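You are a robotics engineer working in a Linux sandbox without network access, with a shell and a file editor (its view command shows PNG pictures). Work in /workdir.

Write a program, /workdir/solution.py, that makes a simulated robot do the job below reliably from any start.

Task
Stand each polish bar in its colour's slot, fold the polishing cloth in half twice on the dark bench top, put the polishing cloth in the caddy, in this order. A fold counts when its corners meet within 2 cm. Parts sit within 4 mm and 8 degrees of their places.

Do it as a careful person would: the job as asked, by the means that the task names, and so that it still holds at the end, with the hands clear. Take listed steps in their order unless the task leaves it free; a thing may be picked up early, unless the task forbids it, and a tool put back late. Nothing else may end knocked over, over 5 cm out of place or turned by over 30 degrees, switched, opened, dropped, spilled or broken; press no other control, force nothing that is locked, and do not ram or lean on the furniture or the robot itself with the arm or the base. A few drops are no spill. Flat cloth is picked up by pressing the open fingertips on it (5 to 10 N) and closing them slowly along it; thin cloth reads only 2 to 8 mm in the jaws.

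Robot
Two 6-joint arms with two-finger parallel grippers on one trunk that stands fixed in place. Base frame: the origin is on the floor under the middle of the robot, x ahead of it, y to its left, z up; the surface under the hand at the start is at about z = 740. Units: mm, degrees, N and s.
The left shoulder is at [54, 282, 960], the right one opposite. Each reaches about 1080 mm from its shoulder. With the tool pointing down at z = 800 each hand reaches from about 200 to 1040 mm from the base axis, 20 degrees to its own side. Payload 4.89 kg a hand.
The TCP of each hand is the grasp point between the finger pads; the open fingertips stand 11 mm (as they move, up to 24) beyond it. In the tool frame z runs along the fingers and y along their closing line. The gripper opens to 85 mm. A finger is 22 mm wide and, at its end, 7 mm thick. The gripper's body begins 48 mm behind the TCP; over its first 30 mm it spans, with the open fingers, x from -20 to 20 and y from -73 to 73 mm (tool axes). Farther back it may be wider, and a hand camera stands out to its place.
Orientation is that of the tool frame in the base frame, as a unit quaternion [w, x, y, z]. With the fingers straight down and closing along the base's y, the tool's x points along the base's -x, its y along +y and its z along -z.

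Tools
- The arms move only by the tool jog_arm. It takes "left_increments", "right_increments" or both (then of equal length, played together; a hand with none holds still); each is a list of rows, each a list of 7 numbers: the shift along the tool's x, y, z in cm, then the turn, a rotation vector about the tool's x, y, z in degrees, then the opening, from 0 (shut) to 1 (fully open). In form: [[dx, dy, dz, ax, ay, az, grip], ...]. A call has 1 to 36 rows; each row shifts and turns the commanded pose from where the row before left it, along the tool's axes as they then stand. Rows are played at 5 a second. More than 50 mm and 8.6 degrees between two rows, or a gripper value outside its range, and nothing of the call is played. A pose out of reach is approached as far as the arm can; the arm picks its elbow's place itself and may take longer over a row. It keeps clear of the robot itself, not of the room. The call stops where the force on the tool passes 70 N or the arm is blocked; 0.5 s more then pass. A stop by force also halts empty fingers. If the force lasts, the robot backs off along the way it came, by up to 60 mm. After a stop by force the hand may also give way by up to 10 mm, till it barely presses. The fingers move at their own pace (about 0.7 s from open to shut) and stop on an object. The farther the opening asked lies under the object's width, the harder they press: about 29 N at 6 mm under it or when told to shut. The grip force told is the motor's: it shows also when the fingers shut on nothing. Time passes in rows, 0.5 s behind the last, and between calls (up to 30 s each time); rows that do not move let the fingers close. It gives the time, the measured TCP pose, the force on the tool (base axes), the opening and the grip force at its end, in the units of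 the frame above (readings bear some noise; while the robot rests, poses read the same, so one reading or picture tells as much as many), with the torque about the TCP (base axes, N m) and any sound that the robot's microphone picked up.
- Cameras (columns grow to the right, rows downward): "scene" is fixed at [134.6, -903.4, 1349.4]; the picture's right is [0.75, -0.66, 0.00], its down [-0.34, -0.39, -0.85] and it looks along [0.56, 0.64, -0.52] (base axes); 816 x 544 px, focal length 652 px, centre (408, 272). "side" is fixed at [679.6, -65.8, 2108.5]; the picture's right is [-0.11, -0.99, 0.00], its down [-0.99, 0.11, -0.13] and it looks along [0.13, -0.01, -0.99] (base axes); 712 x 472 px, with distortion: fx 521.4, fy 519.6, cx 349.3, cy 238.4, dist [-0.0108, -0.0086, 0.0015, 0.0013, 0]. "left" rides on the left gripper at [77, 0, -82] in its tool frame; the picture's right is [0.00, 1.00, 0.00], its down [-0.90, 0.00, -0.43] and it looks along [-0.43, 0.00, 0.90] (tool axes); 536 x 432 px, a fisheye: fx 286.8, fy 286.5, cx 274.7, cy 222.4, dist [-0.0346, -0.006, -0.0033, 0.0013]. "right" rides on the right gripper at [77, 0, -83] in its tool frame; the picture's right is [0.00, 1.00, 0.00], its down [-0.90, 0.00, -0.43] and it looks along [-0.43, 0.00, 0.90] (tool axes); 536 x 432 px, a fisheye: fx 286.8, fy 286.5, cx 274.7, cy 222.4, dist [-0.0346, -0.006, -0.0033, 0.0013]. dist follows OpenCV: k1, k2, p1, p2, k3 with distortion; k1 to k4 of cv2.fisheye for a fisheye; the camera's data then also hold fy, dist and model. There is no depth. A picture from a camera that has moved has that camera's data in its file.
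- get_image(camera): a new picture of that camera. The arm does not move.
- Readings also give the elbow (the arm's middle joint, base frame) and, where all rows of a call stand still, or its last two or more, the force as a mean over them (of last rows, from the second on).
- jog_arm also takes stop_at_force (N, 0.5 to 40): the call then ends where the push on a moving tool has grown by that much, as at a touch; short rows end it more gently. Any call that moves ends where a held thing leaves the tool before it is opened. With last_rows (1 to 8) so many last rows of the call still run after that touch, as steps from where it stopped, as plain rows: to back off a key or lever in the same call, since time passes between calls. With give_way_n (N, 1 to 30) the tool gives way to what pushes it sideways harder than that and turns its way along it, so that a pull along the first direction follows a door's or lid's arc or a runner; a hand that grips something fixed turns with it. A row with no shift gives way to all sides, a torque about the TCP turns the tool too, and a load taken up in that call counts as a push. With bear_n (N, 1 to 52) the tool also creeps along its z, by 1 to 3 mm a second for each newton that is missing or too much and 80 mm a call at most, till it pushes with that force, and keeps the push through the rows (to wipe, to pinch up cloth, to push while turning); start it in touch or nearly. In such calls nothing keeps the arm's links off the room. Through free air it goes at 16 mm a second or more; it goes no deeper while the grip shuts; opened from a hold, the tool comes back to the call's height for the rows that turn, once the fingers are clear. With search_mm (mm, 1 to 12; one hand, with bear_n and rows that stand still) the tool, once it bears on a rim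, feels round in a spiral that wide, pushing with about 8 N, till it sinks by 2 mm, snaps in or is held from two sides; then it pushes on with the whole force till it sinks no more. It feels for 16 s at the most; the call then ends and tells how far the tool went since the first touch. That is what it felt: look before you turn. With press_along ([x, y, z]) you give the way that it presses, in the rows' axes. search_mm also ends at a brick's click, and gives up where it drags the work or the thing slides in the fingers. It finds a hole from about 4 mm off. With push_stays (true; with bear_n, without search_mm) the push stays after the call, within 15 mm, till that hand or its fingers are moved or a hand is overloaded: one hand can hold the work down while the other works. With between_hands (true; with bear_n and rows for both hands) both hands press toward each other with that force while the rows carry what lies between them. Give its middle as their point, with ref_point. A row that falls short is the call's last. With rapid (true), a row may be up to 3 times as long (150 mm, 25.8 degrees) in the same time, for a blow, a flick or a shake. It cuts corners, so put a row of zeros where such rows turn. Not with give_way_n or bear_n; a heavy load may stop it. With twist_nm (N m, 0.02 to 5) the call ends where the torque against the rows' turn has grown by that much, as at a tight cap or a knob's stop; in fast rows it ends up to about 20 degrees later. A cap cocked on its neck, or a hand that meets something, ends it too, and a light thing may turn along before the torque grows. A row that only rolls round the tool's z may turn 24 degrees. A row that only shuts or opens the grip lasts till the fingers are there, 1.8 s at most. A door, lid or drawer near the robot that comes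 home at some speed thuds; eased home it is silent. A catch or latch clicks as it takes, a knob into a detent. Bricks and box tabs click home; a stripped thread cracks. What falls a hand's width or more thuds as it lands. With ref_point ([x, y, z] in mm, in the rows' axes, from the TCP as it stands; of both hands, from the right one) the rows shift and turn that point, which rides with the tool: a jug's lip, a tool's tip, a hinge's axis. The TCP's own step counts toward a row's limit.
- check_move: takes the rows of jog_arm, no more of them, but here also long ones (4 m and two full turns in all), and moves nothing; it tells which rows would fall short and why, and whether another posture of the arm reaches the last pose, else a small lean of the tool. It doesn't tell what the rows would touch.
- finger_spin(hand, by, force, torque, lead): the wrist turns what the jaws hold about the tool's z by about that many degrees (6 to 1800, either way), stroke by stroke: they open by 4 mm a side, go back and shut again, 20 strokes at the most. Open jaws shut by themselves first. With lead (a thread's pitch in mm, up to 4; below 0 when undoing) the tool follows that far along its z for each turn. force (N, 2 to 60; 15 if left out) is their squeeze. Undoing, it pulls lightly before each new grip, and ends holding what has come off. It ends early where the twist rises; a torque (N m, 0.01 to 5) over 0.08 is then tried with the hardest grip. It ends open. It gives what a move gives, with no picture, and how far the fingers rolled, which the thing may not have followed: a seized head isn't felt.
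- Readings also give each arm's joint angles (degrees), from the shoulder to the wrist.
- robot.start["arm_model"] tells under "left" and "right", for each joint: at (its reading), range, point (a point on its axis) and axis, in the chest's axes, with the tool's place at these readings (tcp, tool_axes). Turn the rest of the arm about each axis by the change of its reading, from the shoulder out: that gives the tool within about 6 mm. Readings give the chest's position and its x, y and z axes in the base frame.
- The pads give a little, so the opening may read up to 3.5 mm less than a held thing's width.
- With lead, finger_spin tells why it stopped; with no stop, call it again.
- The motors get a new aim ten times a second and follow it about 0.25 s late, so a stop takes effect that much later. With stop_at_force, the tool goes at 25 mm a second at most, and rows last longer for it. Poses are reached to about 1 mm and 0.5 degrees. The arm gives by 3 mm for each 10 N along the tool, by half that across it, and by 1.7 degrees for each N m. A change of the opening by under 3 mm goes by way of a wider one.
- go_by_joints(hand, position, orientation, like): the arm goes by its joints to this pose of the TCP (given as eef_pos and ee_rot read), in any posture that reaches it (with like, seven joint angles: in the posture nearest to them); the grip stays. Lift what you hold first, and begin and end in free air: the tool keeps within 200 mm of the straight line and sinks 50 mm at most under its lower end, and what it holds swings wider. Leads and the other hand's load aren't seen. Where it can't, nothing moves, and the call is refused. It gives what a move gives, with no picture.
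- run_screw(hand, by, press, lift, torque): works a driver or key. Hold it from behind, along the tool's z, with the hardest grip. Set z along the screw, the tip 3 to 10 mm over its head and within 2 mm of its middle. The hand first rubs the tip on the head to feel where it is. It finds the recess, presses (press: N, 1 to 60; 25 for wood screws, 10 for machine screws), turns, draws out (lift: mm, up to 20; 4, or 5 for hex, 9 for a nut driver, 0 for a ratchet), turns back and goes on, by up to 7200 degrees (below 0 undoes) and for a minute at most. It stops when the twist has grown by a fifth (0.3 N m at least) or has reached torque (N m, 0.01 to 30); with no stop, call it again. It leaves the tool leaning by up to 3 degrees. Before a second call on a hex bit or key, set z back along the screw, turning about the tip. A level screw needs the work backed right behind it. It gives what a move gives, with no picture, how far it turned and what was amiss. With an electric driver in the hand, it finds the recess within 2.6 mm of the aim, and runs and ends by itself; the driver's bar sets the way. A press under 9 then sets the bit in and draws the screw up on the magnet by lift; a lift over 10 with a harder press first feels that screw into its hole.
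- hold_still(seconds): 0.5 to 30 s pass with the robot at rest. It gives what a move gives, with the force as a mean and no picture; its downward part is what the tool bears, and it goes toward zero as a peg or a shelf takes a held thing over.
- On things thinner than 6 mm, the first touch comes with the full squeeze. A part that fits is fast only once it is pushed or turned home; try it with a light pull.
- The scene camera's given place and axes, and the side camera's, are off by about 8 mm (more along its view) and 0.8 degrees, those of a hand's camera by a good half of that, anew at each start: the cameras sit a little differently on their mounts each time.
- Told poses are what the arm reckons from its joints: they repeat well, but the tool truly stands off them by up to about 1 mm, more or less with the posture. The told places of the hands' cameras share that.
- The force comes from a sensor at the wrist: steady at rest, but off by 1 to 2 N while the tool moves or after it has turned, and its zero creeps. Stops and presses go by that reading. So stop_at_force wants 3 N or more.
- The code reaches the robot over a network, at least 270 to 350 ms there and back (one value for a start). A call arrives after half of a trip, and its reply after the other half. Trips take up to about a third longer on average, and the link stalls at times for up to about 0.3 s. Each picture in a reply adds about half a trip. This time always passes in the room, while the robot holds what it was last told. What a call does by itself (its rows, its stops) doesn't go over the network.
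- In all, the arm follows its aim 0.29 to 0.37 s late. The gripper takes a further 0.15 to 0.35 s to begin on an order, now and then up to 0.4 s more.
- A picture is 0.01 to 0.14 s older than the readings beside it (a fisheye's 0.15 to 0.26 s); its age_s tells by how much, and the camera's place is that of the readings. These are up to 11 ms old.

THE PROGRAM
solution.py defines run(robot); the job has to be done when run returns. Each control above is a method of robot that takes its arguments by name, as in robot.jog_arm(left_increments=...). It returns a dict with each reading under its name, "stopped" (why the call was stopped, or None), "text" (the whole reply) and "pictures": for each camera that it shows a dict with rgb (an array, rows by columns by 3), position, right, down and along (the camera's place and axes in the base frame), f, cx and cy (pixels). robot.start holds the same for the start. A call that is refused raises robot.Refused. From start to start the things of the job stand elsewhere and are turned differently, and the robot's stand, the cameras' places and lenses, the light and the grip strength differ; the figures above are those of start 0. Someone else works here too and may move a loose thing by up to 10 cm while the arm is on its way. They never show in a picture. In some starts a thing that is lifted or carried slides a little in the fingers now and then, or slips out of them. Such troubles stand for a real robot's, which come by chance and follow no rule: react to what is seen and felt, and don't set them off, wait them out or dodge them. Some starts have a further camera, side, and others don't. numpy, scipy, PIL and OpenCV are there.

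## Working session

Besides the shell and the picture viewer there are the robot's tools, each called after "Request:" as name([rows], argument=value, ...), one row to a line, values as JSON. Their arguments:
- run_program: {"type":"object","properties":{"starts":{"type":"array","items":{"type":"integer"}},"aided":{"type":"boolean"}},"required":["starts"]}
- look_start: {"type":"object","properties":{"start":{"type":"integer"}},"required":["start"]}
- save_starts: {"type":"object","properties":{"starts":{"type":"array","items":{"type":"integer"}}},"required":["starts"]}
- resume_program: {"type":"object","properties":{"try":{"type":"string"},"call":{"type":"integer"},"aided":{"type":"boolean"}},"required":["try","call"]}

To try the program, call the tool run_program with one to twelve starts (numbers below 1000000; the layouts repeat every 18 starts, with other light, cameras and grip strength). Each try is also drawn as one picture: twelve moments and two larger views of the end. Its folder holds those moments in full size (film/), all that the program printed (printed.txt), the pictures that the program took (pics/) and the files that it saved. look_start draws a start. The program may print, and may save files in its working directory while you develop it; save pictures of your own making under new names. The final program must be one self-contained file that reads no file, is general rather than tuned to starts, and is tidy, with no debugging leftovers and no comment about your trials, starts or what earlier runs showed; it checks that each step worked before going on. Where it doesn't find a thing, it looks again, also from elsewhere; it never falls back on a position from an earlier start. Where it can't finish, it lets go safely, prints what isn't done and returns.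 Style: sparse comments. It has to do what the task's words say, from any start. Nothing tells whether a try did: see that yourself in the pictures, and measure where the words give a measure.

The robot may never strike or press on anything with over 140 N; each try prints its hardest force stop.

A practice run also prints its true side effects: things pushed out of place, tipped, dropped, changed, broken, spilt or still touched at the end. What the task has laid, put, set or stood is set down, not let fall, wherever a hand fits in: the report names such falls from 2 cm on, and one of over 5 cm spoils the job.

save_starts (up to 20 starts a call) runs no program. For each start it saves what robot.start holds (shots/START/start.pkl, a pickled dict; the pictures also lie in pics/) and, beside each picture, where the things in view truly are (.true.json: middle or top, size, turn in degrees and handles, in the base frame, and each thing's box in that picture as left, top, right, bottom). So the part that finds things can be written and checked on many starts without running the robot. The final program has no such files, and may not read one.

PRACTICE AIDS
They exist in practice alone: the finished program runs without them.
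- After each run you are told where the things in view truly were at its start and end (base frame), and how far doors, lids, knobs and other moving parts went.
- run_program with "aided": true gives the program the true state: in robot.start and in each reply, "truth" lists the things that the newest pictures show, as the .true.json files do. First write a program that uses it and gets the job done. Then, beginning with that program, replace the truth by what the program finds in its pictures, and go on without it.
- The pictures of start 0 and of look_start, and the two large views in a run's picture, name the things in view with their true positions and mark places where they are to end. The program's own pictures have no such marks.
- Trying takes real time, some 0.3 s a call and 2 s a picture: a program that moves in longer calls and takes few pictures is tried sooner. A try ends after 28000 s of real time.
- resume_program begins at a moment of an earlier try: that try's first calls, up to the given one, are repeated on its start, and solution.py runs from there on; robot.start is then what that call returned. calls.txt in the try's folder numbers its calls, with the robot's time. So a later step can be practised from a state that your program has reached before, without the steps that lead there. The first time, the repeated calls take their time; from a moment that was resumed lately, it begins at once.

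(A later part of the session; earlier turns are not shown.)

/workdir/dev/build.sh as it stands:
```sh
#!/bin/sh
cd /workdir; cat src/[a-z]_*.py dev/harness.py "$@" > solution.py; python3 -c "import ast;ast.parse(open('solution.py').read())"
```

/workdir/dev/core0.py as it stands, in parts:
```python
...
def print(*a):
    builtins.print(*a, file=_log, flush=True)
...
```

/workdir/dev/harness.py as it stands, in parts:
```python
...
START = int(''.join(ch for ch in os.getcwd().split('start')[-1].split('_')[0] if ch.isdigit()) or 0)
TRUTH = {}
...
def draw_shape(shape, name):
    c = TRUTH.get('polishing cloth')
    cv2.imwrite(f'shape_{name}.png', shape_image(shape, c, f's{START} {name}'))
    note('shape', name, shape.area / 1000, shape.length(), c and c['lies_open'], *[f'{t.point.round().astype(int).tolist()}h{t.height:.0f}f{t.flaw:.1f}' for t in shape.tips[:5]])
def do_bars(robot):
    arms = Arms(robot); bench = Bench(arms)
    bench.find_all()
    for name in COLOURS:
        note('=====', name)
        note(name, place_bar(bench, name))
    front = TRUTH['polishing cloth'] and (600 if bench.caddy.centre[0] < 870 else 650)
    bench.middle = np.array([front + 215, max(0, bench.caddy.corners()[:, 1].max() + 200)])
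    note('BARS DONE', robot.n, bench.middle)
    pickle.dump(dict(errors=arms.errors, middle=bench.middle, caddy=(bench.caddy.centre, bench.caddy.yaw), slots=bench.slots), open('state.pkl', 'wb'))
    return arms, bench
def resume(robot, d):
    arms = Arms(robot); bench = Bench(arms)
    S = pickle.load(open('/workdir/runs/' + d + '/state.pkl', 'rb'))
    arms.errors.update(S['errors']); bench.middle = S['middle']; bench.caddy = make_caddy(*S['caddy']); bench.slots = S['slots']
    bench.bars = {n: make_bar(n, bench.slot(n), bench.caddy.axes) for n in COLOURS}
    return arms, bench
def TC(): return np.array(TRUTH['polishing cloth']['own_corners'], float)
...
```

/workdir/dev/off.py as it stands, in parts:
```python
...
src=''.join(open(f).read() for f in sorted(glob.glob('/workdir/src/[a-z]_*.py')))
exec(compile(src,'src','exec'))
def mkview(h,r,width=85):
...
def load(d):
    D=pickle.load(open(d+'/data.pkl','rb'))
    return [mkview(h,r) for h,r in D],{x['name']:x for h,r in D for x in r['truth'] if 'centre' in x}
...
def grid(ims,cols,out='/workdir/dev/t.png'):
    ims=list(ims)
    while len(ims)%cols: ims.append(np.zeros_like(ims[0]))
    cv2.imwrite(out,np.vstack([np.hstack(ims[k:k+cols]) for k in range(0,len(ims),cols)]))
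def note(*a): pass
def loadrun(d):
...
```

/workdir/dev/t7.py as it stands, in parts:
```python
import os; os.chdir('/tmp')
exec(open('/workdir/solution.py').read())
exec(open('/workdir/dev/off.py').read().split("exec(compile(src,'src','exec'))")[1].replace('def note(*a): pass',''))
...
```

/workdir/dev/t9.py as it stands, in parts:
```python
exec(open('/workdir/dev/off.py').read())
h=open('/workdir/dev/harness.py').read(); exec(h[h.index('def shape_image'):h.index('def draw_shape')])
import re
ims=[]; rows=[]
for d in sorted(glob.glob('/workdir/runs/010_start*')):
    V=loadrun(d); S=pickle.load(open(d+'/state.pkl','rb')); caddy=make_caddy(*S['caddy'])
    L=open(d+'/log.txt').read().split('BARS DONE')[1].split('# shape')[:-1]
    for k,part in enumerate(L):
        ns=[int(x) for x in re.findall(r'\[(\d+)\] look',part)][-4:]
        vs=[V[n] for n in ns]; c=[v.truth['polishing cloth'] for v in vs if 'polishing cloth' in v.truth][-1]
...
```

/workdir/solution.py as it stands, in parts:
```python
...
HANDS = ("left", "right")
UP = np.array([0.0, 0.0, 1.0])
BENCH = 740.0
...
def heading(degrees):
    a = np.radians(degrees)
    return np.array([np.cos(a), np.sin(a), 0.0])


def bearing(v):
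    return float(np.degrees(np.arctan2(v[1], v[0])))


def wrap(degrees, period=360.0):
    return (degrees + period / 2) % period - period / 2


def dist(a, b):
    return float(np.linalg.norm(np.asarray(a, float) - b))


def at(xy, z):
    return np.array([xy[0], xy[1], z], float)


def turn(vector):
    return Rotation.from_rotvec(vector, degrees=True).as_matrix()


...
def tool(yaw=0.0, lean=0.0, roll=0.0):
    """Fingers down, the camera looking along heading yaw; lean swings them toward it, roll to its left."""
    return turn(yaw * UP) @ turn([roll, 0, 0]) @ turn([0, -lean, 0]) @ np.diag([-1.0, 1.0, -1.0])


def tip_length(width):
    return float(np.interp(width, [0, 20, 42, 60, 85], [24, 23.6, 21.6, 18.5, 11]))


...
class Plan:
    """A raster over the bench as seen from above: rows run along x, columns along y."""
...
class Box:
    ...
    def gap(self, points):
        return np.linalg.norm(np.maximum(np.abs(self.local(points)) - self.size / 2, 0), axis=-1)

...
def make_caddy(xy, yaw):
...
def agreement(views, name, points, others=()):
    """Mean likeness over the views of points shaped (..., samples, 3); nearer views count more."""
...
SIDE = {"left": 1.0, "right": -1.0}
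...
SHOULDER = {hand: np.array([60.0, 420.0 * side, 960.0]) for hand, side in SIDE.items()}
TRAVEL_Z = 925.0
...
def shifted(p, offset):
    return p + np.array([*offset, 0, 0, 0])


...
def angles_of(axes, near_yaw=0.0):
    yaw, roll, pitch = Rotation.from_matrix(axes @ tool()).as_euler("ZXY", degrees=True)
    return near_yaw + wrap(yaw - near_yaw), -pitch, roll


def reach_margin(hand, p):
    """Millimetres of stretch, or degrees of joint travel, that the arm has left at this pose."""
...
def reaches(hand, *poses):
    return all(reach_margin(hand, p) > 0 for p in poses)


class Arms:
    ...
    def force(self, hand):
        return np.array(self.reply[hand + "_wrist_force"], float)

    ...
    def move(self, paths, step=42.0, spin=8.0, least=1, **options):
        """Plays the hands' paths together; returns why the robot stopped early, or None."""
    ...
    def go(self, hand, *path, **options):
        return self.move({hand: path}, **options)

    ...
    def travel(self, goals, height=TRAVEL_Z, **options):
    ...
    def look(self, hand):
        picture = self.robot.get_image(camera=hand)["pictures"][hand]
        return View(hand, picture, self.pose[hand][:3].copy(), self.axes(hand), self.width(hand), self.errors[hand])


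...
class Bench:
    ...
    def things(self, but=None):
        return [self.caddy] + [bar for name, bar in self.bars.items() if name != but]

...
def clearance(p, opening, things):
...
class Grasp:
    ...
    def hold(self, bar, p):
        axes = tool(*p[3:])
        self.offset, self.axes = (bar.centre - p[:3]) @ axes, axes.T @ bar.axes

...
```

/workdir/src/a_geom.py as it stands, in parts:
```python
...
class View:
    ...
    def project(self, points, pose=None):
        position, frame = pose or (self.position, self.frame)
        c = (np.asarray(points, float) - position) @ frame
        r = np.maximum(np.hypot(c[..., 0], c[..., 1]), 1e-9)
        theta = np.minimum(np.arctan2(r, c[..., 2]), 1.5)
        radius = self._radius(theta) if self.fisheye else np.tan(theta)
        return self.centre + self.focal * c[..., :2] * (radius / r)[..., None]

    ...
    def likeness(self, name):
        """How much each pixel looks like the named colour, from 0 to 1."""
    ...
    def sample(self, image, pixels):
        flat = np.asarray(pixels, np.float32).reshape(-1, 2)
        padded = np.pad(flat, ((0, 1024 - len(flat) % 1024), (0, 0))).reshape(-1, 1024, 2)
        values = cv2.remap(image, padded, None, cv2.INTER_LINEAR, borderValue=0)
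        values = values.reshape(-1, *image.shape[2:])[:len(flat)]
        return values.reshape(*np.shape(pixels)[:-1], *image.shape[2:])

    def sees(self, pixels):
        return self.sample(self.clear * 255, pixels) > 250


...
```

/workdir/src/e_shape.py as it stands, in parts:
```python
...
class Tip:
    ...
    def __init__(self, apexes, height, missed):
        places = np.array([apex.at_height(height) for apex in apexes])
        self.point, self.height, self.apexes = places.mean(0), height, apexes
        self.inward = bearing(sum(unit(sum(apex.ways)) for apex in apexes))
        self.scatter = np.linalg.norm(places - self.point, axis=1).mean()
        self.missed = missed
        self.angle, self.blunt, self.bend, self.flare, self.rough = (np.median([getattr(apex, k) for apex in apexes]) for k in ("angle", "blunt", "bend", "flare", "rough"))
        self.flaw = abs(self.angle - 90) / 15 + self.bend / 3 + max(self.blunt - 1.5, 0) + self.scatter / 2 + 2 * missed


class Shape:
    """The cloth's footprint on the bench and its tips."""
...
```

View /workdir/dev/t.png

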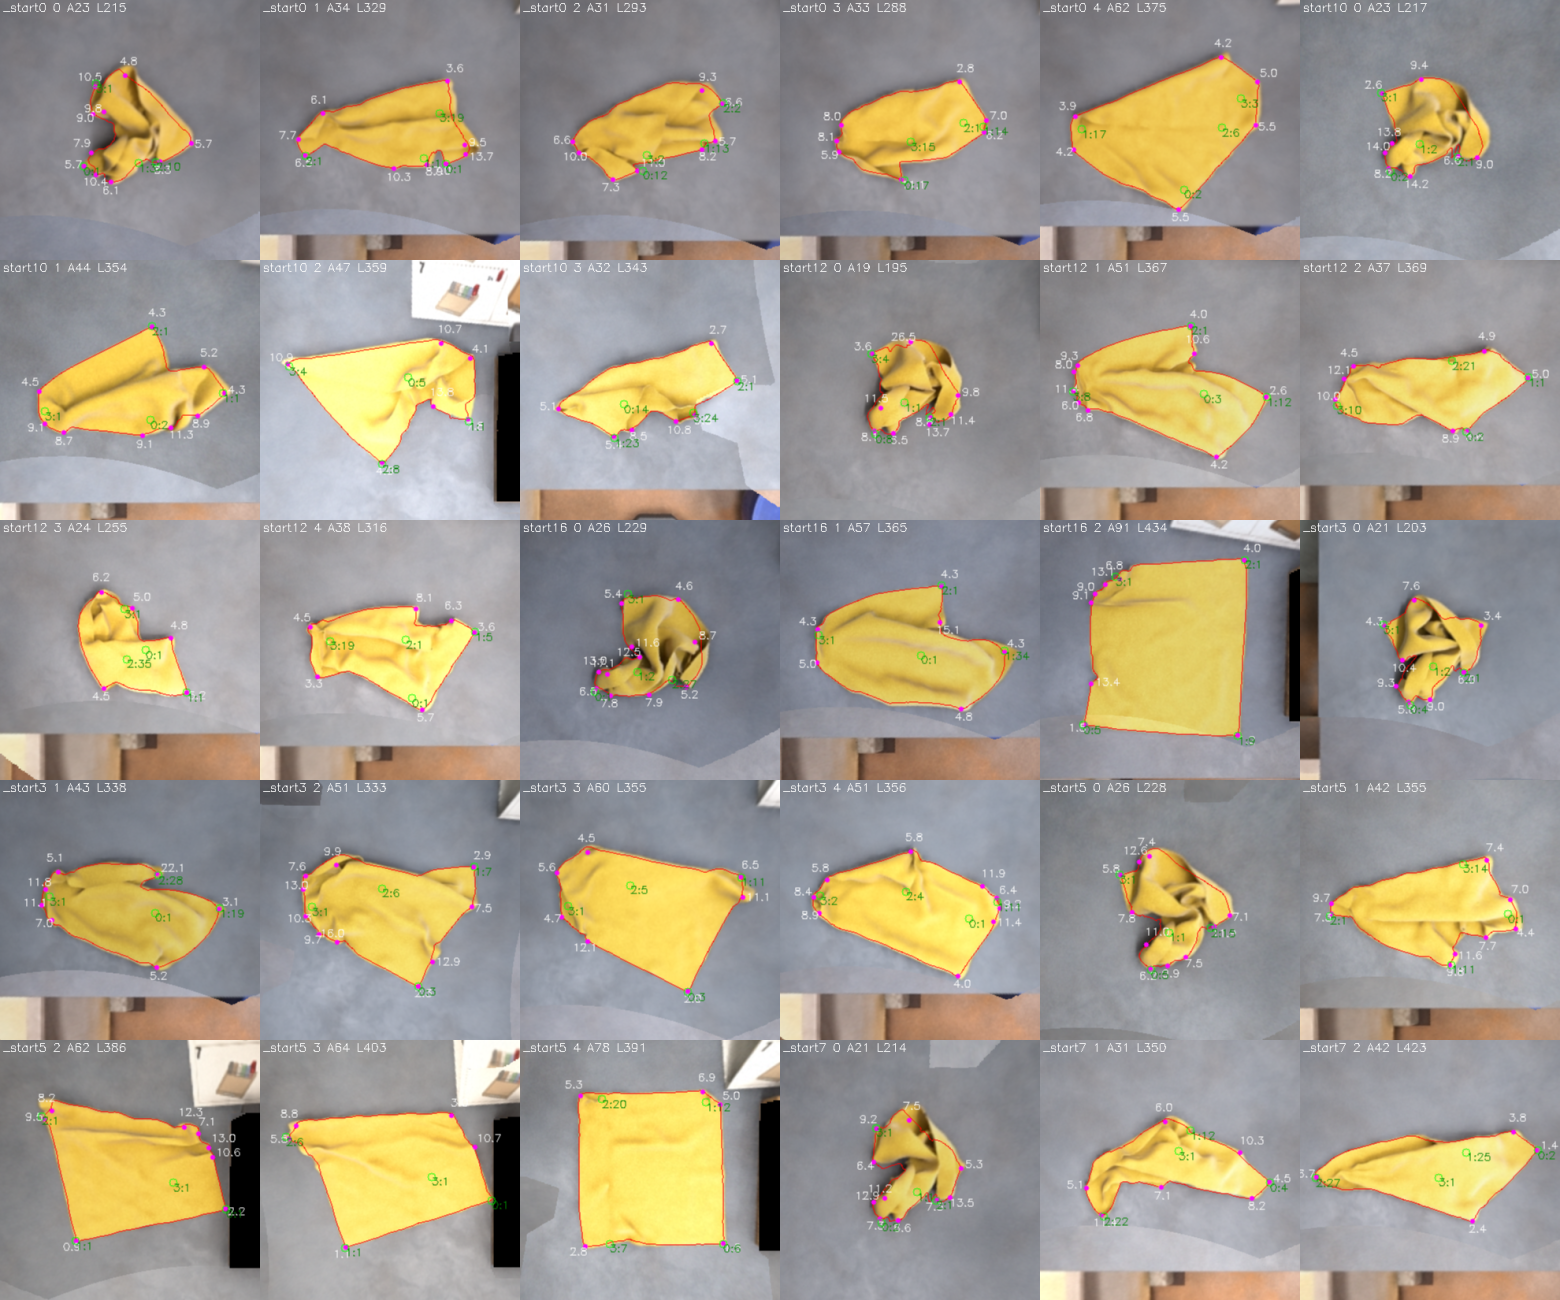

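```bash
cd /workdir && python3 - <<'E'
s=open('src/e_shape.py').read()
s=s.replace("self.flaw = abs(self.angle - 90) / 15 + self.bend / 3 + max(self.blunt - 1.5, 0) + self.scatter / 2 + 2 * missed",
"self.flaw = (abs(self.angle - 90) / 15 + min(self.bend, 9) / 4 + max(self.blunt - 2, 0) / 2 + self.scatter / 2 + missed\n                     + min(height - 1, 12) / 5)")
open('src/e_shape.py','w').write(s)
E
cat > src/f_cloth.py <<'E'


# ---------------------------------------------------------------- handling the cloth

CLOTH = 310.0


def holding(hand, point, yaw, lean=0.0, opening=0.0):
    """The pose with the fingertips at this point, tilted away from the shoulder as far as the reach needs."""
    for tilt in range(0, 56, 3):
        axes = turn(-tilt * heading(bearing(point - SHOULDER[hand]) + 90)) @ tool(yaw, lean)
        p = pose(point - tip_length(opening) * axes[:, 2], *angles_of(axes, yaw))
        if reach_margin(hand, p) > 3:
            break
    return p


def fingertips(arms, hand):
    return arms.pose[hand][:3] + tip_length(arms.width(hand)) * arms.axes(hand)[:, 2]


def look_at_cloth(bench, near, spread=170, height=1040):
    arms, views = bench.arms, []
    for back in (-10, 130):
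        x = np.clip(near[0] + 70 - back, 600, 900 - back)
        arms.travel({hand: np.append(holding(hand, np.array([x, near[1] + spread * SIDE[hand], height]), 0), 85) for hand in HANDS}, 1000)
        views += [arms.look(hand) for hand in HANDS]
    return Shape(views, near, bench.things())


def find_room(bench, views):
    """The middle of the nearest stretch of bench that has room for the spread cloth."""
    plan = Plan((480, -700), (1300, 700), 10)
    points = plan.points(BENCH)[..., None, :]
    free = (agreement(views, "bench", points) + agreement(views, "cloth", points) > 0.3) & (bench.caddy.gap(points[..., 0, :]) > 45)
    free = ndimage.median_filter(free.astype(np.uint8), 5)
    lack = 1 - ndimage.uniform_filter(free.astype(float), (39, 37), mode="constant")
    cost = 20000 * lack + plan.xy[..., 0] + np.abs(plan.xy[..., 1] - 40) / 3
    return plan.xy[np.unravel_index(cost.argmin(), plan.shape)]


class Pinch:
    """The fingers close along a bearing from the outer one to the inner one and meet at the point."""

    def __init__(self, hand, point, closing, flip, lean, opening, slide):
        self.hand, self.point, self.opening, self.slide = hand, np.array(point[:2], float), opening, slide
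        self.closing, self.yaw, self.lean = closing, wrap(closing + flip), lean

    def pose(self, lift=0.0, width=None):
        width = self.opening if width is None else width
        axes = tool(self.yaw, self.lean)
        low = np.sign(self.lean) * axes[:, 0] * min(abs(self.lean) / 2, 8)
        point = at(self.point - low[:2], BENCH + 1 + 11 * abs(axes[2, 0]) + lift) - self.slide * width / 2 * heading(self.closing)
        return pose(point - tip_length(width) * axes[:, 2], self.yaw, self.lean)

    def yaw_for(self, closing, period=360.0):
        """The yaw after the shortest turn that sets the closing line to this bearing."""
        return self.yaw + wrap(closing - self.closing, period)


def plan_pinch(bench, hand, point, closing, opening, slide=1.0, swerves=(0, 20, -20, 40, -40), later=None):
    """The easiest pinch within reach; later is the bearing to which its closing line must then turn."""
    options = []
    for swerve, flip, lean in itertools.product(swerves, (90, -90), (0, 10, 16, 22, 28, 35, -10, -16, -22, -28, -35, -42)):
        pinch = Pinch(hand, point, closing + swerve, flip, lean, opening, slide)
        yaws = np.array([pinch.yaw, pinch.yaw if later is None else pinch.yaw_for(later)])
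        if np.abs(yaws).max() < 150 and reaches(hand, pinch.pose(), pinch.pose(0, 0), pinch.pose(70)):
            if clearance(pinch.pose(12), opening, bench.things()) > 10:
                pinch.cost = abs(swerve) / 2 + abs(lean) / 2 + np.abs(yaws).sum() / 20
                options.append(pinch)
    return min(options, key=lambda pinch: pinch.cost, default=None)


def pinch_cloth(arms, pinches, lift=30.0):
    """Presses the open fingers on the cloth, shuts them along it and lifts a little; returns whether all hold."""
    arms.travel({p.hand: np.append(p.pose(50), p.opening) for p in pinches}, 840 if all(dist(arms.pose[p.hand][:2], p.point) < 60 for p in pinches) else TRAVEL_Z)
    arms.move({p.hand: [p.pose(12)] for p in pinches}, step=25)
    rest = {p.hand: arms.force(p.hand)[2] for p in pinches}
    arms.move({p.hand: [p.pose(-3)] for p in pinches}, step=5)
    lack = {hand: 8 - (arms.force(hand)[2] - rest[hand]) for hand in rest}
    sink = {p.hand: -3 - np.clip(0.35 * lack[p.hand], -10, 3) for p in pinches}
    note('press', lack)
    shares = np.linspace(1, 0, 9)
    arms.move({p.hand: [np.append(p.pose(sink[p.hand] + 2.4, s * p.opening), s * p.opening) for s in shares] for p in pinches})
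    arms.move({p.hand: [shifted(arms.pose[p.hand], lift * UP)] for p in pinches}, step=12)
    return all(holds_cloth(arms, p.hand) for p in pinches)


def holds_cloth(arms, hand):
    return arms.width(hand) > 0.5


def let_go(arms, hands, opening=70, lift=70):
    arms.move({hand: [np.append(shifted(arms.pose[hand], 3 * UP), opening)] for hand in hands}, least=5)
    arms.move({hand: [shifted(arms.pose[hand], lift * UP)] for hand in hands}, step=20)


def lay_from_one(bench, pinch, yaw):
    """Hangs the cloth from one point and draws it out on the bench."""
    arms, hand = bench.arms, pinch.hand
    x, y = bench.middle[0] - 30, bench.middle[1] - 170
    arms.go(hand, holding(hand, at(pinch.point, 900), pinch.yaw), holding(hand, at(pinch.point / 2 + (x / 2, y / 2 + 100), 1180), yaw),
            holding(hand, np.array([x, y, 1180]), yaw), step=30)
    arms.go(hand, *(holding(hand, np.array([x, y + 460 * t, 1180 - 430 * t]), yaw) for t in np.linspace(0.2, 1, 5)), step=25)
    note('lay', arms.width(hand))
    let_go(arms, [hand])
    return np.array([x, y + 260])


def lay_from_two(bench, pinches, yaws):
    """Stretches the cloth between the hands, lets it hang and draws it out on the bench."""
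    arms = bench.arms
    span = pinches[0].point - pinches[1].point
    middle, width, turned = (pinches[0].point + pinches[1].point) / 2, np.linalg.norm(span) - 10, bearing(span)

    def both(centre, z, width, line=90.0, share=1.0):
        return {p.hand: holding(p.hand, at(centre, z) + SIDE[p.hand] * width / 2 * heading(line), p.yaw + share * (yaws[p.hand] - p.yaw)) for p in pinches}

    def follow(*steps, **options):
        return arms.move({hand: [step[hand] for step in steps] for hand in HANDS}, **options)

    start = np.array([bench.middle[0] - 190, bench.middle[1]])
    above = start + (60, 0)
    follow(both(middle, 850, width, turned, 0), both((middle + above) / 2, 1080, width, (turned + 90) / 2, 0.5), both(above, 1090, width), step=28)
    follow(both(above, 1090, max(width + 40, 330)), step=2.5, stop_at_force=4)
    width = dist(*(fingertips(arms, hand) for hand in HANDS)) - 8
    note('stretched', width)
    follow(both(start, 1070, width), step=20)
    follow(*(both(start + (325 * t, 0), 1070 - 320 * t, width) for t in np.linspace(0.2, 1, 5)), step=22)
    note('lay', *[fingertips(arms, h) for h in HANDS], *[arms.pose[h][3:] for h in HANDS])
    let_go(arms, HANDS, 56)
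    return bench.middle
E
cat > dev/m4.py <<'E'
STYLES = {'b18': (18, 0, 40, 1), 'b26': (26, 0, 44, 1), 'b36': (36, 0, 54, 1), 'tent': (24, 90, 44, 0), 'perk': (28, 0, 46, 1), 'sym': (4, 0, 50, 0)}
def true_k(tip, tol=9):
    e = np.linalg.norm(TC()[:, :2] - tip.point, axis=1)
    return int(e.argmin()) if e.min() < tol else None
def styled(bench, hand, point, inward, style, later=None):
    inside, across, w, slide = STYLES[style]
    p = plan_pinch(bench, hand, point + inside * heading(inward)[:2], inward + across, w, slide, later=None if later is None else later + across)
    if p: p.tip, p.inward, p.style, p.across = point, inward, style, across
    return p
def take(bench, pinches):
    arms = bench.arms
    ks = {p.hand: int(np.linalg.norm(TC()[:, :2] - p.tip, axis=1).argmin()) for p in pinches}; C = TC()
    tents = [styled(bench, p.hand, p.tip, p.inward, 'tent') for p in pinches if p.style == 'perk' and C[ks[p.hand], 2] < 746]
    tents = [t for t in tents if t]
    if tents:
        pinch_cloth(arms, tents, 8); let_go(arms, [t.hand for t in tents], 44, 45); arms.look(tents[0].hand)
        note('PERK', *[TC()[ks[t.hand]] - C[ks[t.hand]] for t in tents])
    ok = pinch_cloth(arms, pinches)
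    for p in pinches:
        arms.look(p.hand); k = ks[p.hand]
        note('PINCH', p.style, 'corner', k, 'off', dist(C[k, :2], p.tip), 'z0', C[k, 2] - 740, 'swerve', wrap(p.closing - p.inward - p.across), 'lean', p.lean, 'in tool', (TC()[k] - arms.pose[p.hand][:3]) @ arms.axes(p.hand), 'w', arms.width(p.hand))
    return ok, ks
def pair(bench, shape, style):
    options = []
    for left, right in itertools.permutations(shape.tips, 2):
        span = left.point - right.point
        length, line = np.linalg.norm(span), bearing(span)
        a, b = true_k(left, 30), true_k(right, 30)
        if a is None or b is None or (a - b) % 2 == 0 or not 150 < length < 360 or abs(line - 90) > 75: continue
        across = (shape.outline - left.point) @ heading(line - 90)[:2]
        side = 0 if across.mean() > 0 else 180
        off = dist(TC()[a, :2], left.point) + dist(TC()[b, :2], right.point)
        options.append((off + left.flaw + right.flaw, left, right, side, line))
    for cost, left, right, side, line in sorted(options, key=lambda option: option[0]):
        pinches = [styled(bench, hand, tip.point, tip.inward, style, -135 * SIDE[hand]) for hand, tip in zip(HANDS, (left, right))]
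        if all(pinches):
            note('pair', cost, left.point, right.point, side)
            return pinches
def single(bench, shape, style):
    for tip, hand in sorted(itertools.product(shape.tips, HANDS), key=lambda o: o[0].flaw + 5 * (o[1] == "right") + 8 * (true_k(o[0]) is None)):
        pinch = styled(bench, hand, tip.point, tip.inward, style, -90)
        if pinch: return [pinch]
def flat(shape):
    C = TC()
    return TRUTH['polishing cloth']['lies_open'] > 0.93 and all(min(dist(c[:2], q) for q in shape.outline) < 7 for c in C) and min(dist(C[i], C[i - 1]) for i in range(4)) > 275
def main(robot):
    arms, bench = do_bars(robot)
    style = list(STYLES)[ORDER.index(START) % 6]
    near = np.array(TRUTH['polishing cloth']['centre'][:2])
    for k in range(6):
        shape = look_at_cloth(bench, near); draw_shape(shape, str(k)); note('TRUE', TC())
        if k == 0:
            bench.middle = find_room(bench, bench.views + [s.view for s in shape.silhouettes]); note('ROOM', bench.middle, TRUTH['leaflet']['centre'], TRUTH['leaflet']['yaw'])
            save_state(bench)
        if flat(shape) or k == 5: break
        pinches = (pair(bench, shape, style) if k else None) or single(bench, shape, style)
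        near = shape.centre
        ok, ks = take(bench, pinches)
        if not ok:
            let_go(arms, [p.hand for p in pinches]); continue
        if len(pinches) == 2:
            near = lay_from_two(bench, pinches, {p.hand: p.yaw_for(-135 * SIDE[p.hand] + p.across) for p in pinches})
        else:
            near = lay_from_one(bench, pinches[0], pinches[0].yaw_for(-90 + pinches[0].across))
    note('END', robot.n, flat(shape))
ORDER = [0, 1, 2, 3, 4, 5, 6, 7, 8, 9, 10, 11]
E
python3 - <<'E'
s=open('/workdir/dev/harness.py').read()
s=s.replace("""    pickle.dump(dict(errors=arms.errors, middle=bench.middle, caddy=(bench.caddy.centre, bench.caddy.yaw), slots=bench.slots), open('state.pkl', 'wb'))
    return arms, bench""","""    save_state(bench)
    return arms, bench
def save_state(bench):
    pickle.dump(dict(errors=bench.arms.errors, middle=bench.middle, caddy=(bench.caddy.centre, bench.caddy.yaw), slots=bench.slots), open('state.pkl', 'wb'))""")
open('/workdir/dev/harness.py','w').write(s)
E
dev/build.sh dev/m4.py; cat > dev/t10.py <<'E'
import os; os.chdir('/tmp')
exec(open('/workdir/solution.py').read())
exec(open('/workdir/dev/off.py').read().split("exec(compile(src,'src','exec'))")[1].replace('def note(*a): pass',''))
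def note(*a): print(*map(_fmt,a))
import re
class FA:
    def __init__(s): s.errors={h:np.zeros(6) for h in HANDS}
for d in sorted(glob.glob('/workdir/runs/010_start*')):
    V=loadrun(d); S=pickle.load(open(d+'/state.pkl','rb')); b=Bench(FA()); b.caddy=make_caddy(*S['caddy'])
    L=open(d+'/log.txt').read().split('BARS DONE')[1].split('# shape')[:-1]
    for k,part in enumerate(L[:2]):
        vs=[V[int(x)] for x in re.findall(r'\[(\d+)\] look',part)[-4:]]
        for v in vs: TRUTH.update(v.truth)
        sh=Shape(vs,np.array(TRUTH['polishing cloth']['centre']),[b.caddy])
        if k==0: print(d[-7:],find_room(b,list(V.values())[:12]+vs),b.caddy.centre.round(),[v.truth['leaflet'] for v in V.values() if 'leaflet' in v.truth][0]['centre'])
        for st in ('b26','tent'):
            P=(pair(b,sh,st) if k else None) or single(b,sh,st)
            print('  ',k,st,[(p.hand,round(p.yaw),p.lean,round(wrap(p.closing-p.inward))) for p in P])
E
python3 dev/t10.py
```

```text
Traceback (most recent call last):
  File "/workdir/dev/t10.py", line 8, in <module>
    for d in sorted(glob.glob('/workdir/runs/010_start*')):
                    ^^^^
NameError: name 'glob' is not defined. Did you forget to import 'glob'?
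```

```bash
cd /workdir && sed -i 's/^import re$/import re,glob/' dev/t10.py && python3 dev/t10.py
```

```text
_start0 [800  40] [ 841. -369.  758.] [1120.0, -308.0, 873.0]
   0 b26 [('left', 6, 0, 0)]
   0 tent [('left', -84, 0, 90)]
pair 27.42 [746.1, 299.3] [727.3, 66.7] 0
   1 b26 [('left', 77, 0, 0), ('right', -57, 0, 0)]
pair 27.42 [746.1, 299.3] [727.3, 66.7] 0
   1 tent [('left', -13, 0, 90), ('right', 33, 0, 90)]
start10 [840  40] [ 891. -371.  758.] [1178.0, -321.0, 873.0]
   0 b26 [('left', -27, 16, 0)]
   0 tent [('left', 63, 28, 90)]
pair 12.08 [980.4, 62.0] [855.1, -74.8] 180
   1 b26 [('left', -67, 28, 40), ('right', -4, 0, 0)]
pair 12.08 [980.4, 62.0] [855.1, -74.8] 180
   1 tent [('left', -17, 16, 90), ('right', -94, 0, 90)]
start12 [790 380] [ 832. -320.  758.] [1128.0, -173.0, 873.0]
   0 b26 [('left', -21, 16, 0)]
   0 tent [('left', 49, 28, 70)]
pair 8.11 [901.9, 68.1] [767.2, -76.2] 180
   1 b26 [('left', -127, -10, 0), ('right', 17, 0, 0)]
pair 8.11 [901.9, 68.1] [767.2, -76.2] 180
   1 tent [('left', -37, 0, 90), ('right', -73, 0, 90)]
start16 [790  40] [ 843. -320.  758.] [1131.0, -207.0, 873.0]
   0 b26 [('left', 36, 0, 0)]
   0 tent [('left', -54, 0, 90)]
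pair 13.01 [882.7, 42.0] [757.7, -78.1] 180
   1 b26 [('left', -130, 0, 0), ('right', 26, 0, 0)]
pair 13.01 [882.7, 42.0] [757.7, -78.1] 180
   1 tent [('left', -40, 0, 90), ('right', -64, 0, 90)]
_start3 [790 130] [ 843. -421.  758.] [1165.0, -413.0, 873.0]
   0 b26 [('left', 97, 0, 0)]
   0 tent [('left', 7, 0, 90)]
pair 46.48 [800.1, 283.4] [830.0, 71.9] 180
   1 b26 [('left', -18, 0, 0), ('right', 11, 10, 0)]
pair 46.48 [800.1, 283.4] [830.0, 71.9] 180
   1 tent [('left', 72, 0, 90), ('right', -79, -16, 90)]
_start5 [800  40] [ 843. -320.  758.] [1119.0, -347.0, 873.0]
   0 b26 [('left', -17, 22, 0)]
   0 tent [('left', 53, 28, 70)]
pair 19.96 [774.3, 322.7] [677.5, 97.8] 0
   1 b26 [('left', 34, 0, 0), ('right', -63, 0, 0)]
pair 19.96 [774.3, 322.7] [677.5, 97.8] 0
   1 tent [('left', 124, 0, 90), ('right', 27, 0, 90)]
_start7 [840  90] [ 895. -421.  758.] [1211.0, -402.0, 873.0]
   0 b26 [('left', 31, 16, -40)]
   0 tent [('left', -19, 16, 90)]
   1 b26 [('left', -138, -10, 40)]
   1 tent [('left', -88, 0, 90)]
_start8 [790 130] [ 784. -211.  758.] [1057.0, -273.0, 873.0]
   0 b26 [('left', -12, 0, 0)]
   0 tent [('left', 78, 0, 90)]
pair 20.68 [798.4, 390.9] [682.7, 140.4] 0
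   1 b26 [('left', -18, 0, 0), ('right', -79, 0, 0)]
pair 20.68 [798.4, 390.9] [682.7, 140.4] 0
   1 tent [('left', 72, 0, 90), ('right', 11, 0, 90)]
```

```bash
cd /workdir && cat > dev/t11.py <<'E'
exec(open('/workdir/dev/off.py').read())
import re
ims=[]
for d in sorted(glob.glob('/workdir/runs/010_start*')):
    V=loadrun(d); S=pickle.load(open(d+'/state.pkl','rb')); caddy=make_caddy(*S['caddy'])
    part=open(d+'/log.txt').read().split('BARS DONE')[1].split('# shape')[0]
    vs=list(V.values())[:12]+[V[int(x)] for x in re.findall(r'\[(\d+)\] look',part)[-4:]]
    plan=Plan((480,-700),(1300,700),10); P=plan.points(BENCH)
    votes=[];seen=[]
    for v in vs:
        px=v.project(P); s=v.sees(px); light=v.sample(v.tones[...,2].copy(),px)
        b=(v.sample(v.likeness('bench'),px)>.3)&(light<.22)&(light>-.6)|(v.sample(v.likeness('cloth'),px)>.7)
        votes.append(b&s); seen.append(s)
    f=np.sum(votes,0)/(np.sum(seen,0)+.5)
    ims.append(cv2.resize(cv2.applyColorMap((f*255).astype(np.uint8),cv2.COLORMAP_JET)[::-1,::-1],None,fx=2.5,fy=2.5,interpolation=0))
grid(ims,4)
E
python3 dev/t11.py
```

```text
(no output)
```

View /workdir/dev/t.png

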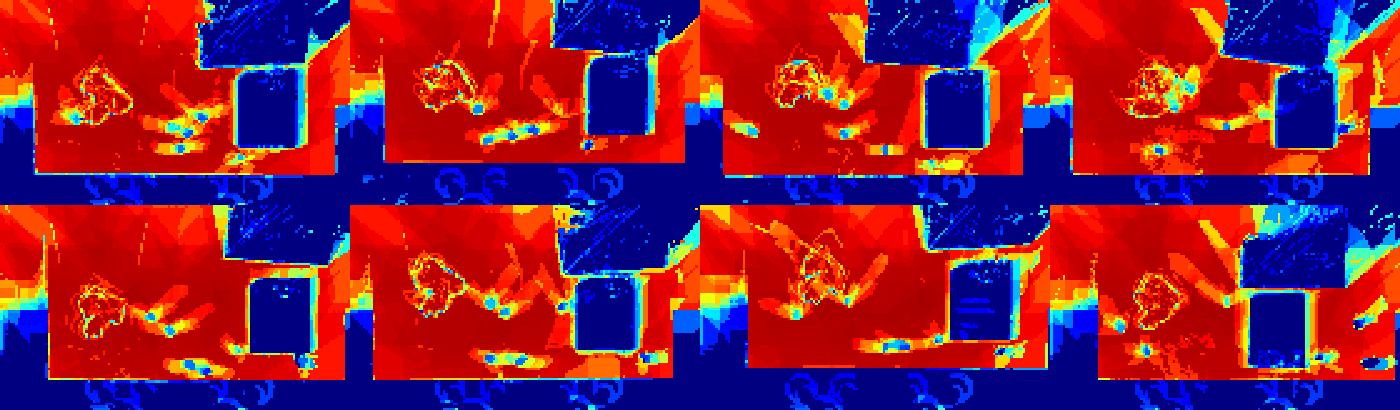

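```bash
cd /workdir && python3 - <<'E'
s=open('src/f_cloth.py').read()
a=s.index('def find_room'); b=s.index('class Pinch')
s=s[:a]+'''def find_room(bench, views):
    """The middle of the nearest stretch of bench that has room for the spread cloth."""
    plan = Plan((480, -700), (1300, 700), 10)
    points, votes, seen = plan.points(BENCH), 0, 0.5
    for view in views:
        light = view.tones[..., 2]
        top = (view.likeness("bench") > 0.3) & (light < 0.22) & (light > -0.6) | (view.likeness("cloth") > 0.7)
        pixels = view.project(points)
        votes, seen = votes + view.sample(top * view.clear, pixels), seen + view.sees(pixels)
    free = cv2.morphologyEx(np.uint8(ndimage.median_filter(votes / seen, 3) > 0.45), cv2.MORPH_CLOSE, np.ones((9, 9), np.uint8))
    lack = 1 - ndimage.uniform_filter(free * (bench.caddy.gap(points) > 45.0) * 1.0, (39, 37), mode="constant")
    cost = 20000 * lack + plan.xy[..., 0] + np.abs(plan.xy[..., 1] - 40) / 3
    return plan.xy[np.unravel_index(cost.argmin(), plan.shape)]


'''+s[b:]
open('src/f_cloth.py','w').write(s)
E
dev/build.sh dev/m4.py; python3 dev/t10.py | grep start
```

```text
_start0 [800  40] [ 841. -369.  758.] [1120.0, -308.0, 873.0]
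start10 [840  40] [ 891. -371.  758.] [1178.0, -321.0, 873.0]
start12 [790  40] [ 832. -320.  758.] [1128.0, -173.0, 873.0]
start16 [790  40] [ 843. -320.  758.] [1131.0, -207.0, 873.0]
_start3 [790  40] [ 843. -421.  758.] [1165.0, -413.0, 873.0]
_start5 [790  40] [ 843. -320.  758.] [1119.0, -347.0, 873.0]
_start7 [840  40] [ 895. -421.  758.] [1211.0, -402.0, 873.0]
_start8 [790 130] [ 784. -211.  758.] [1057.0, -273.0, 873.0]
```

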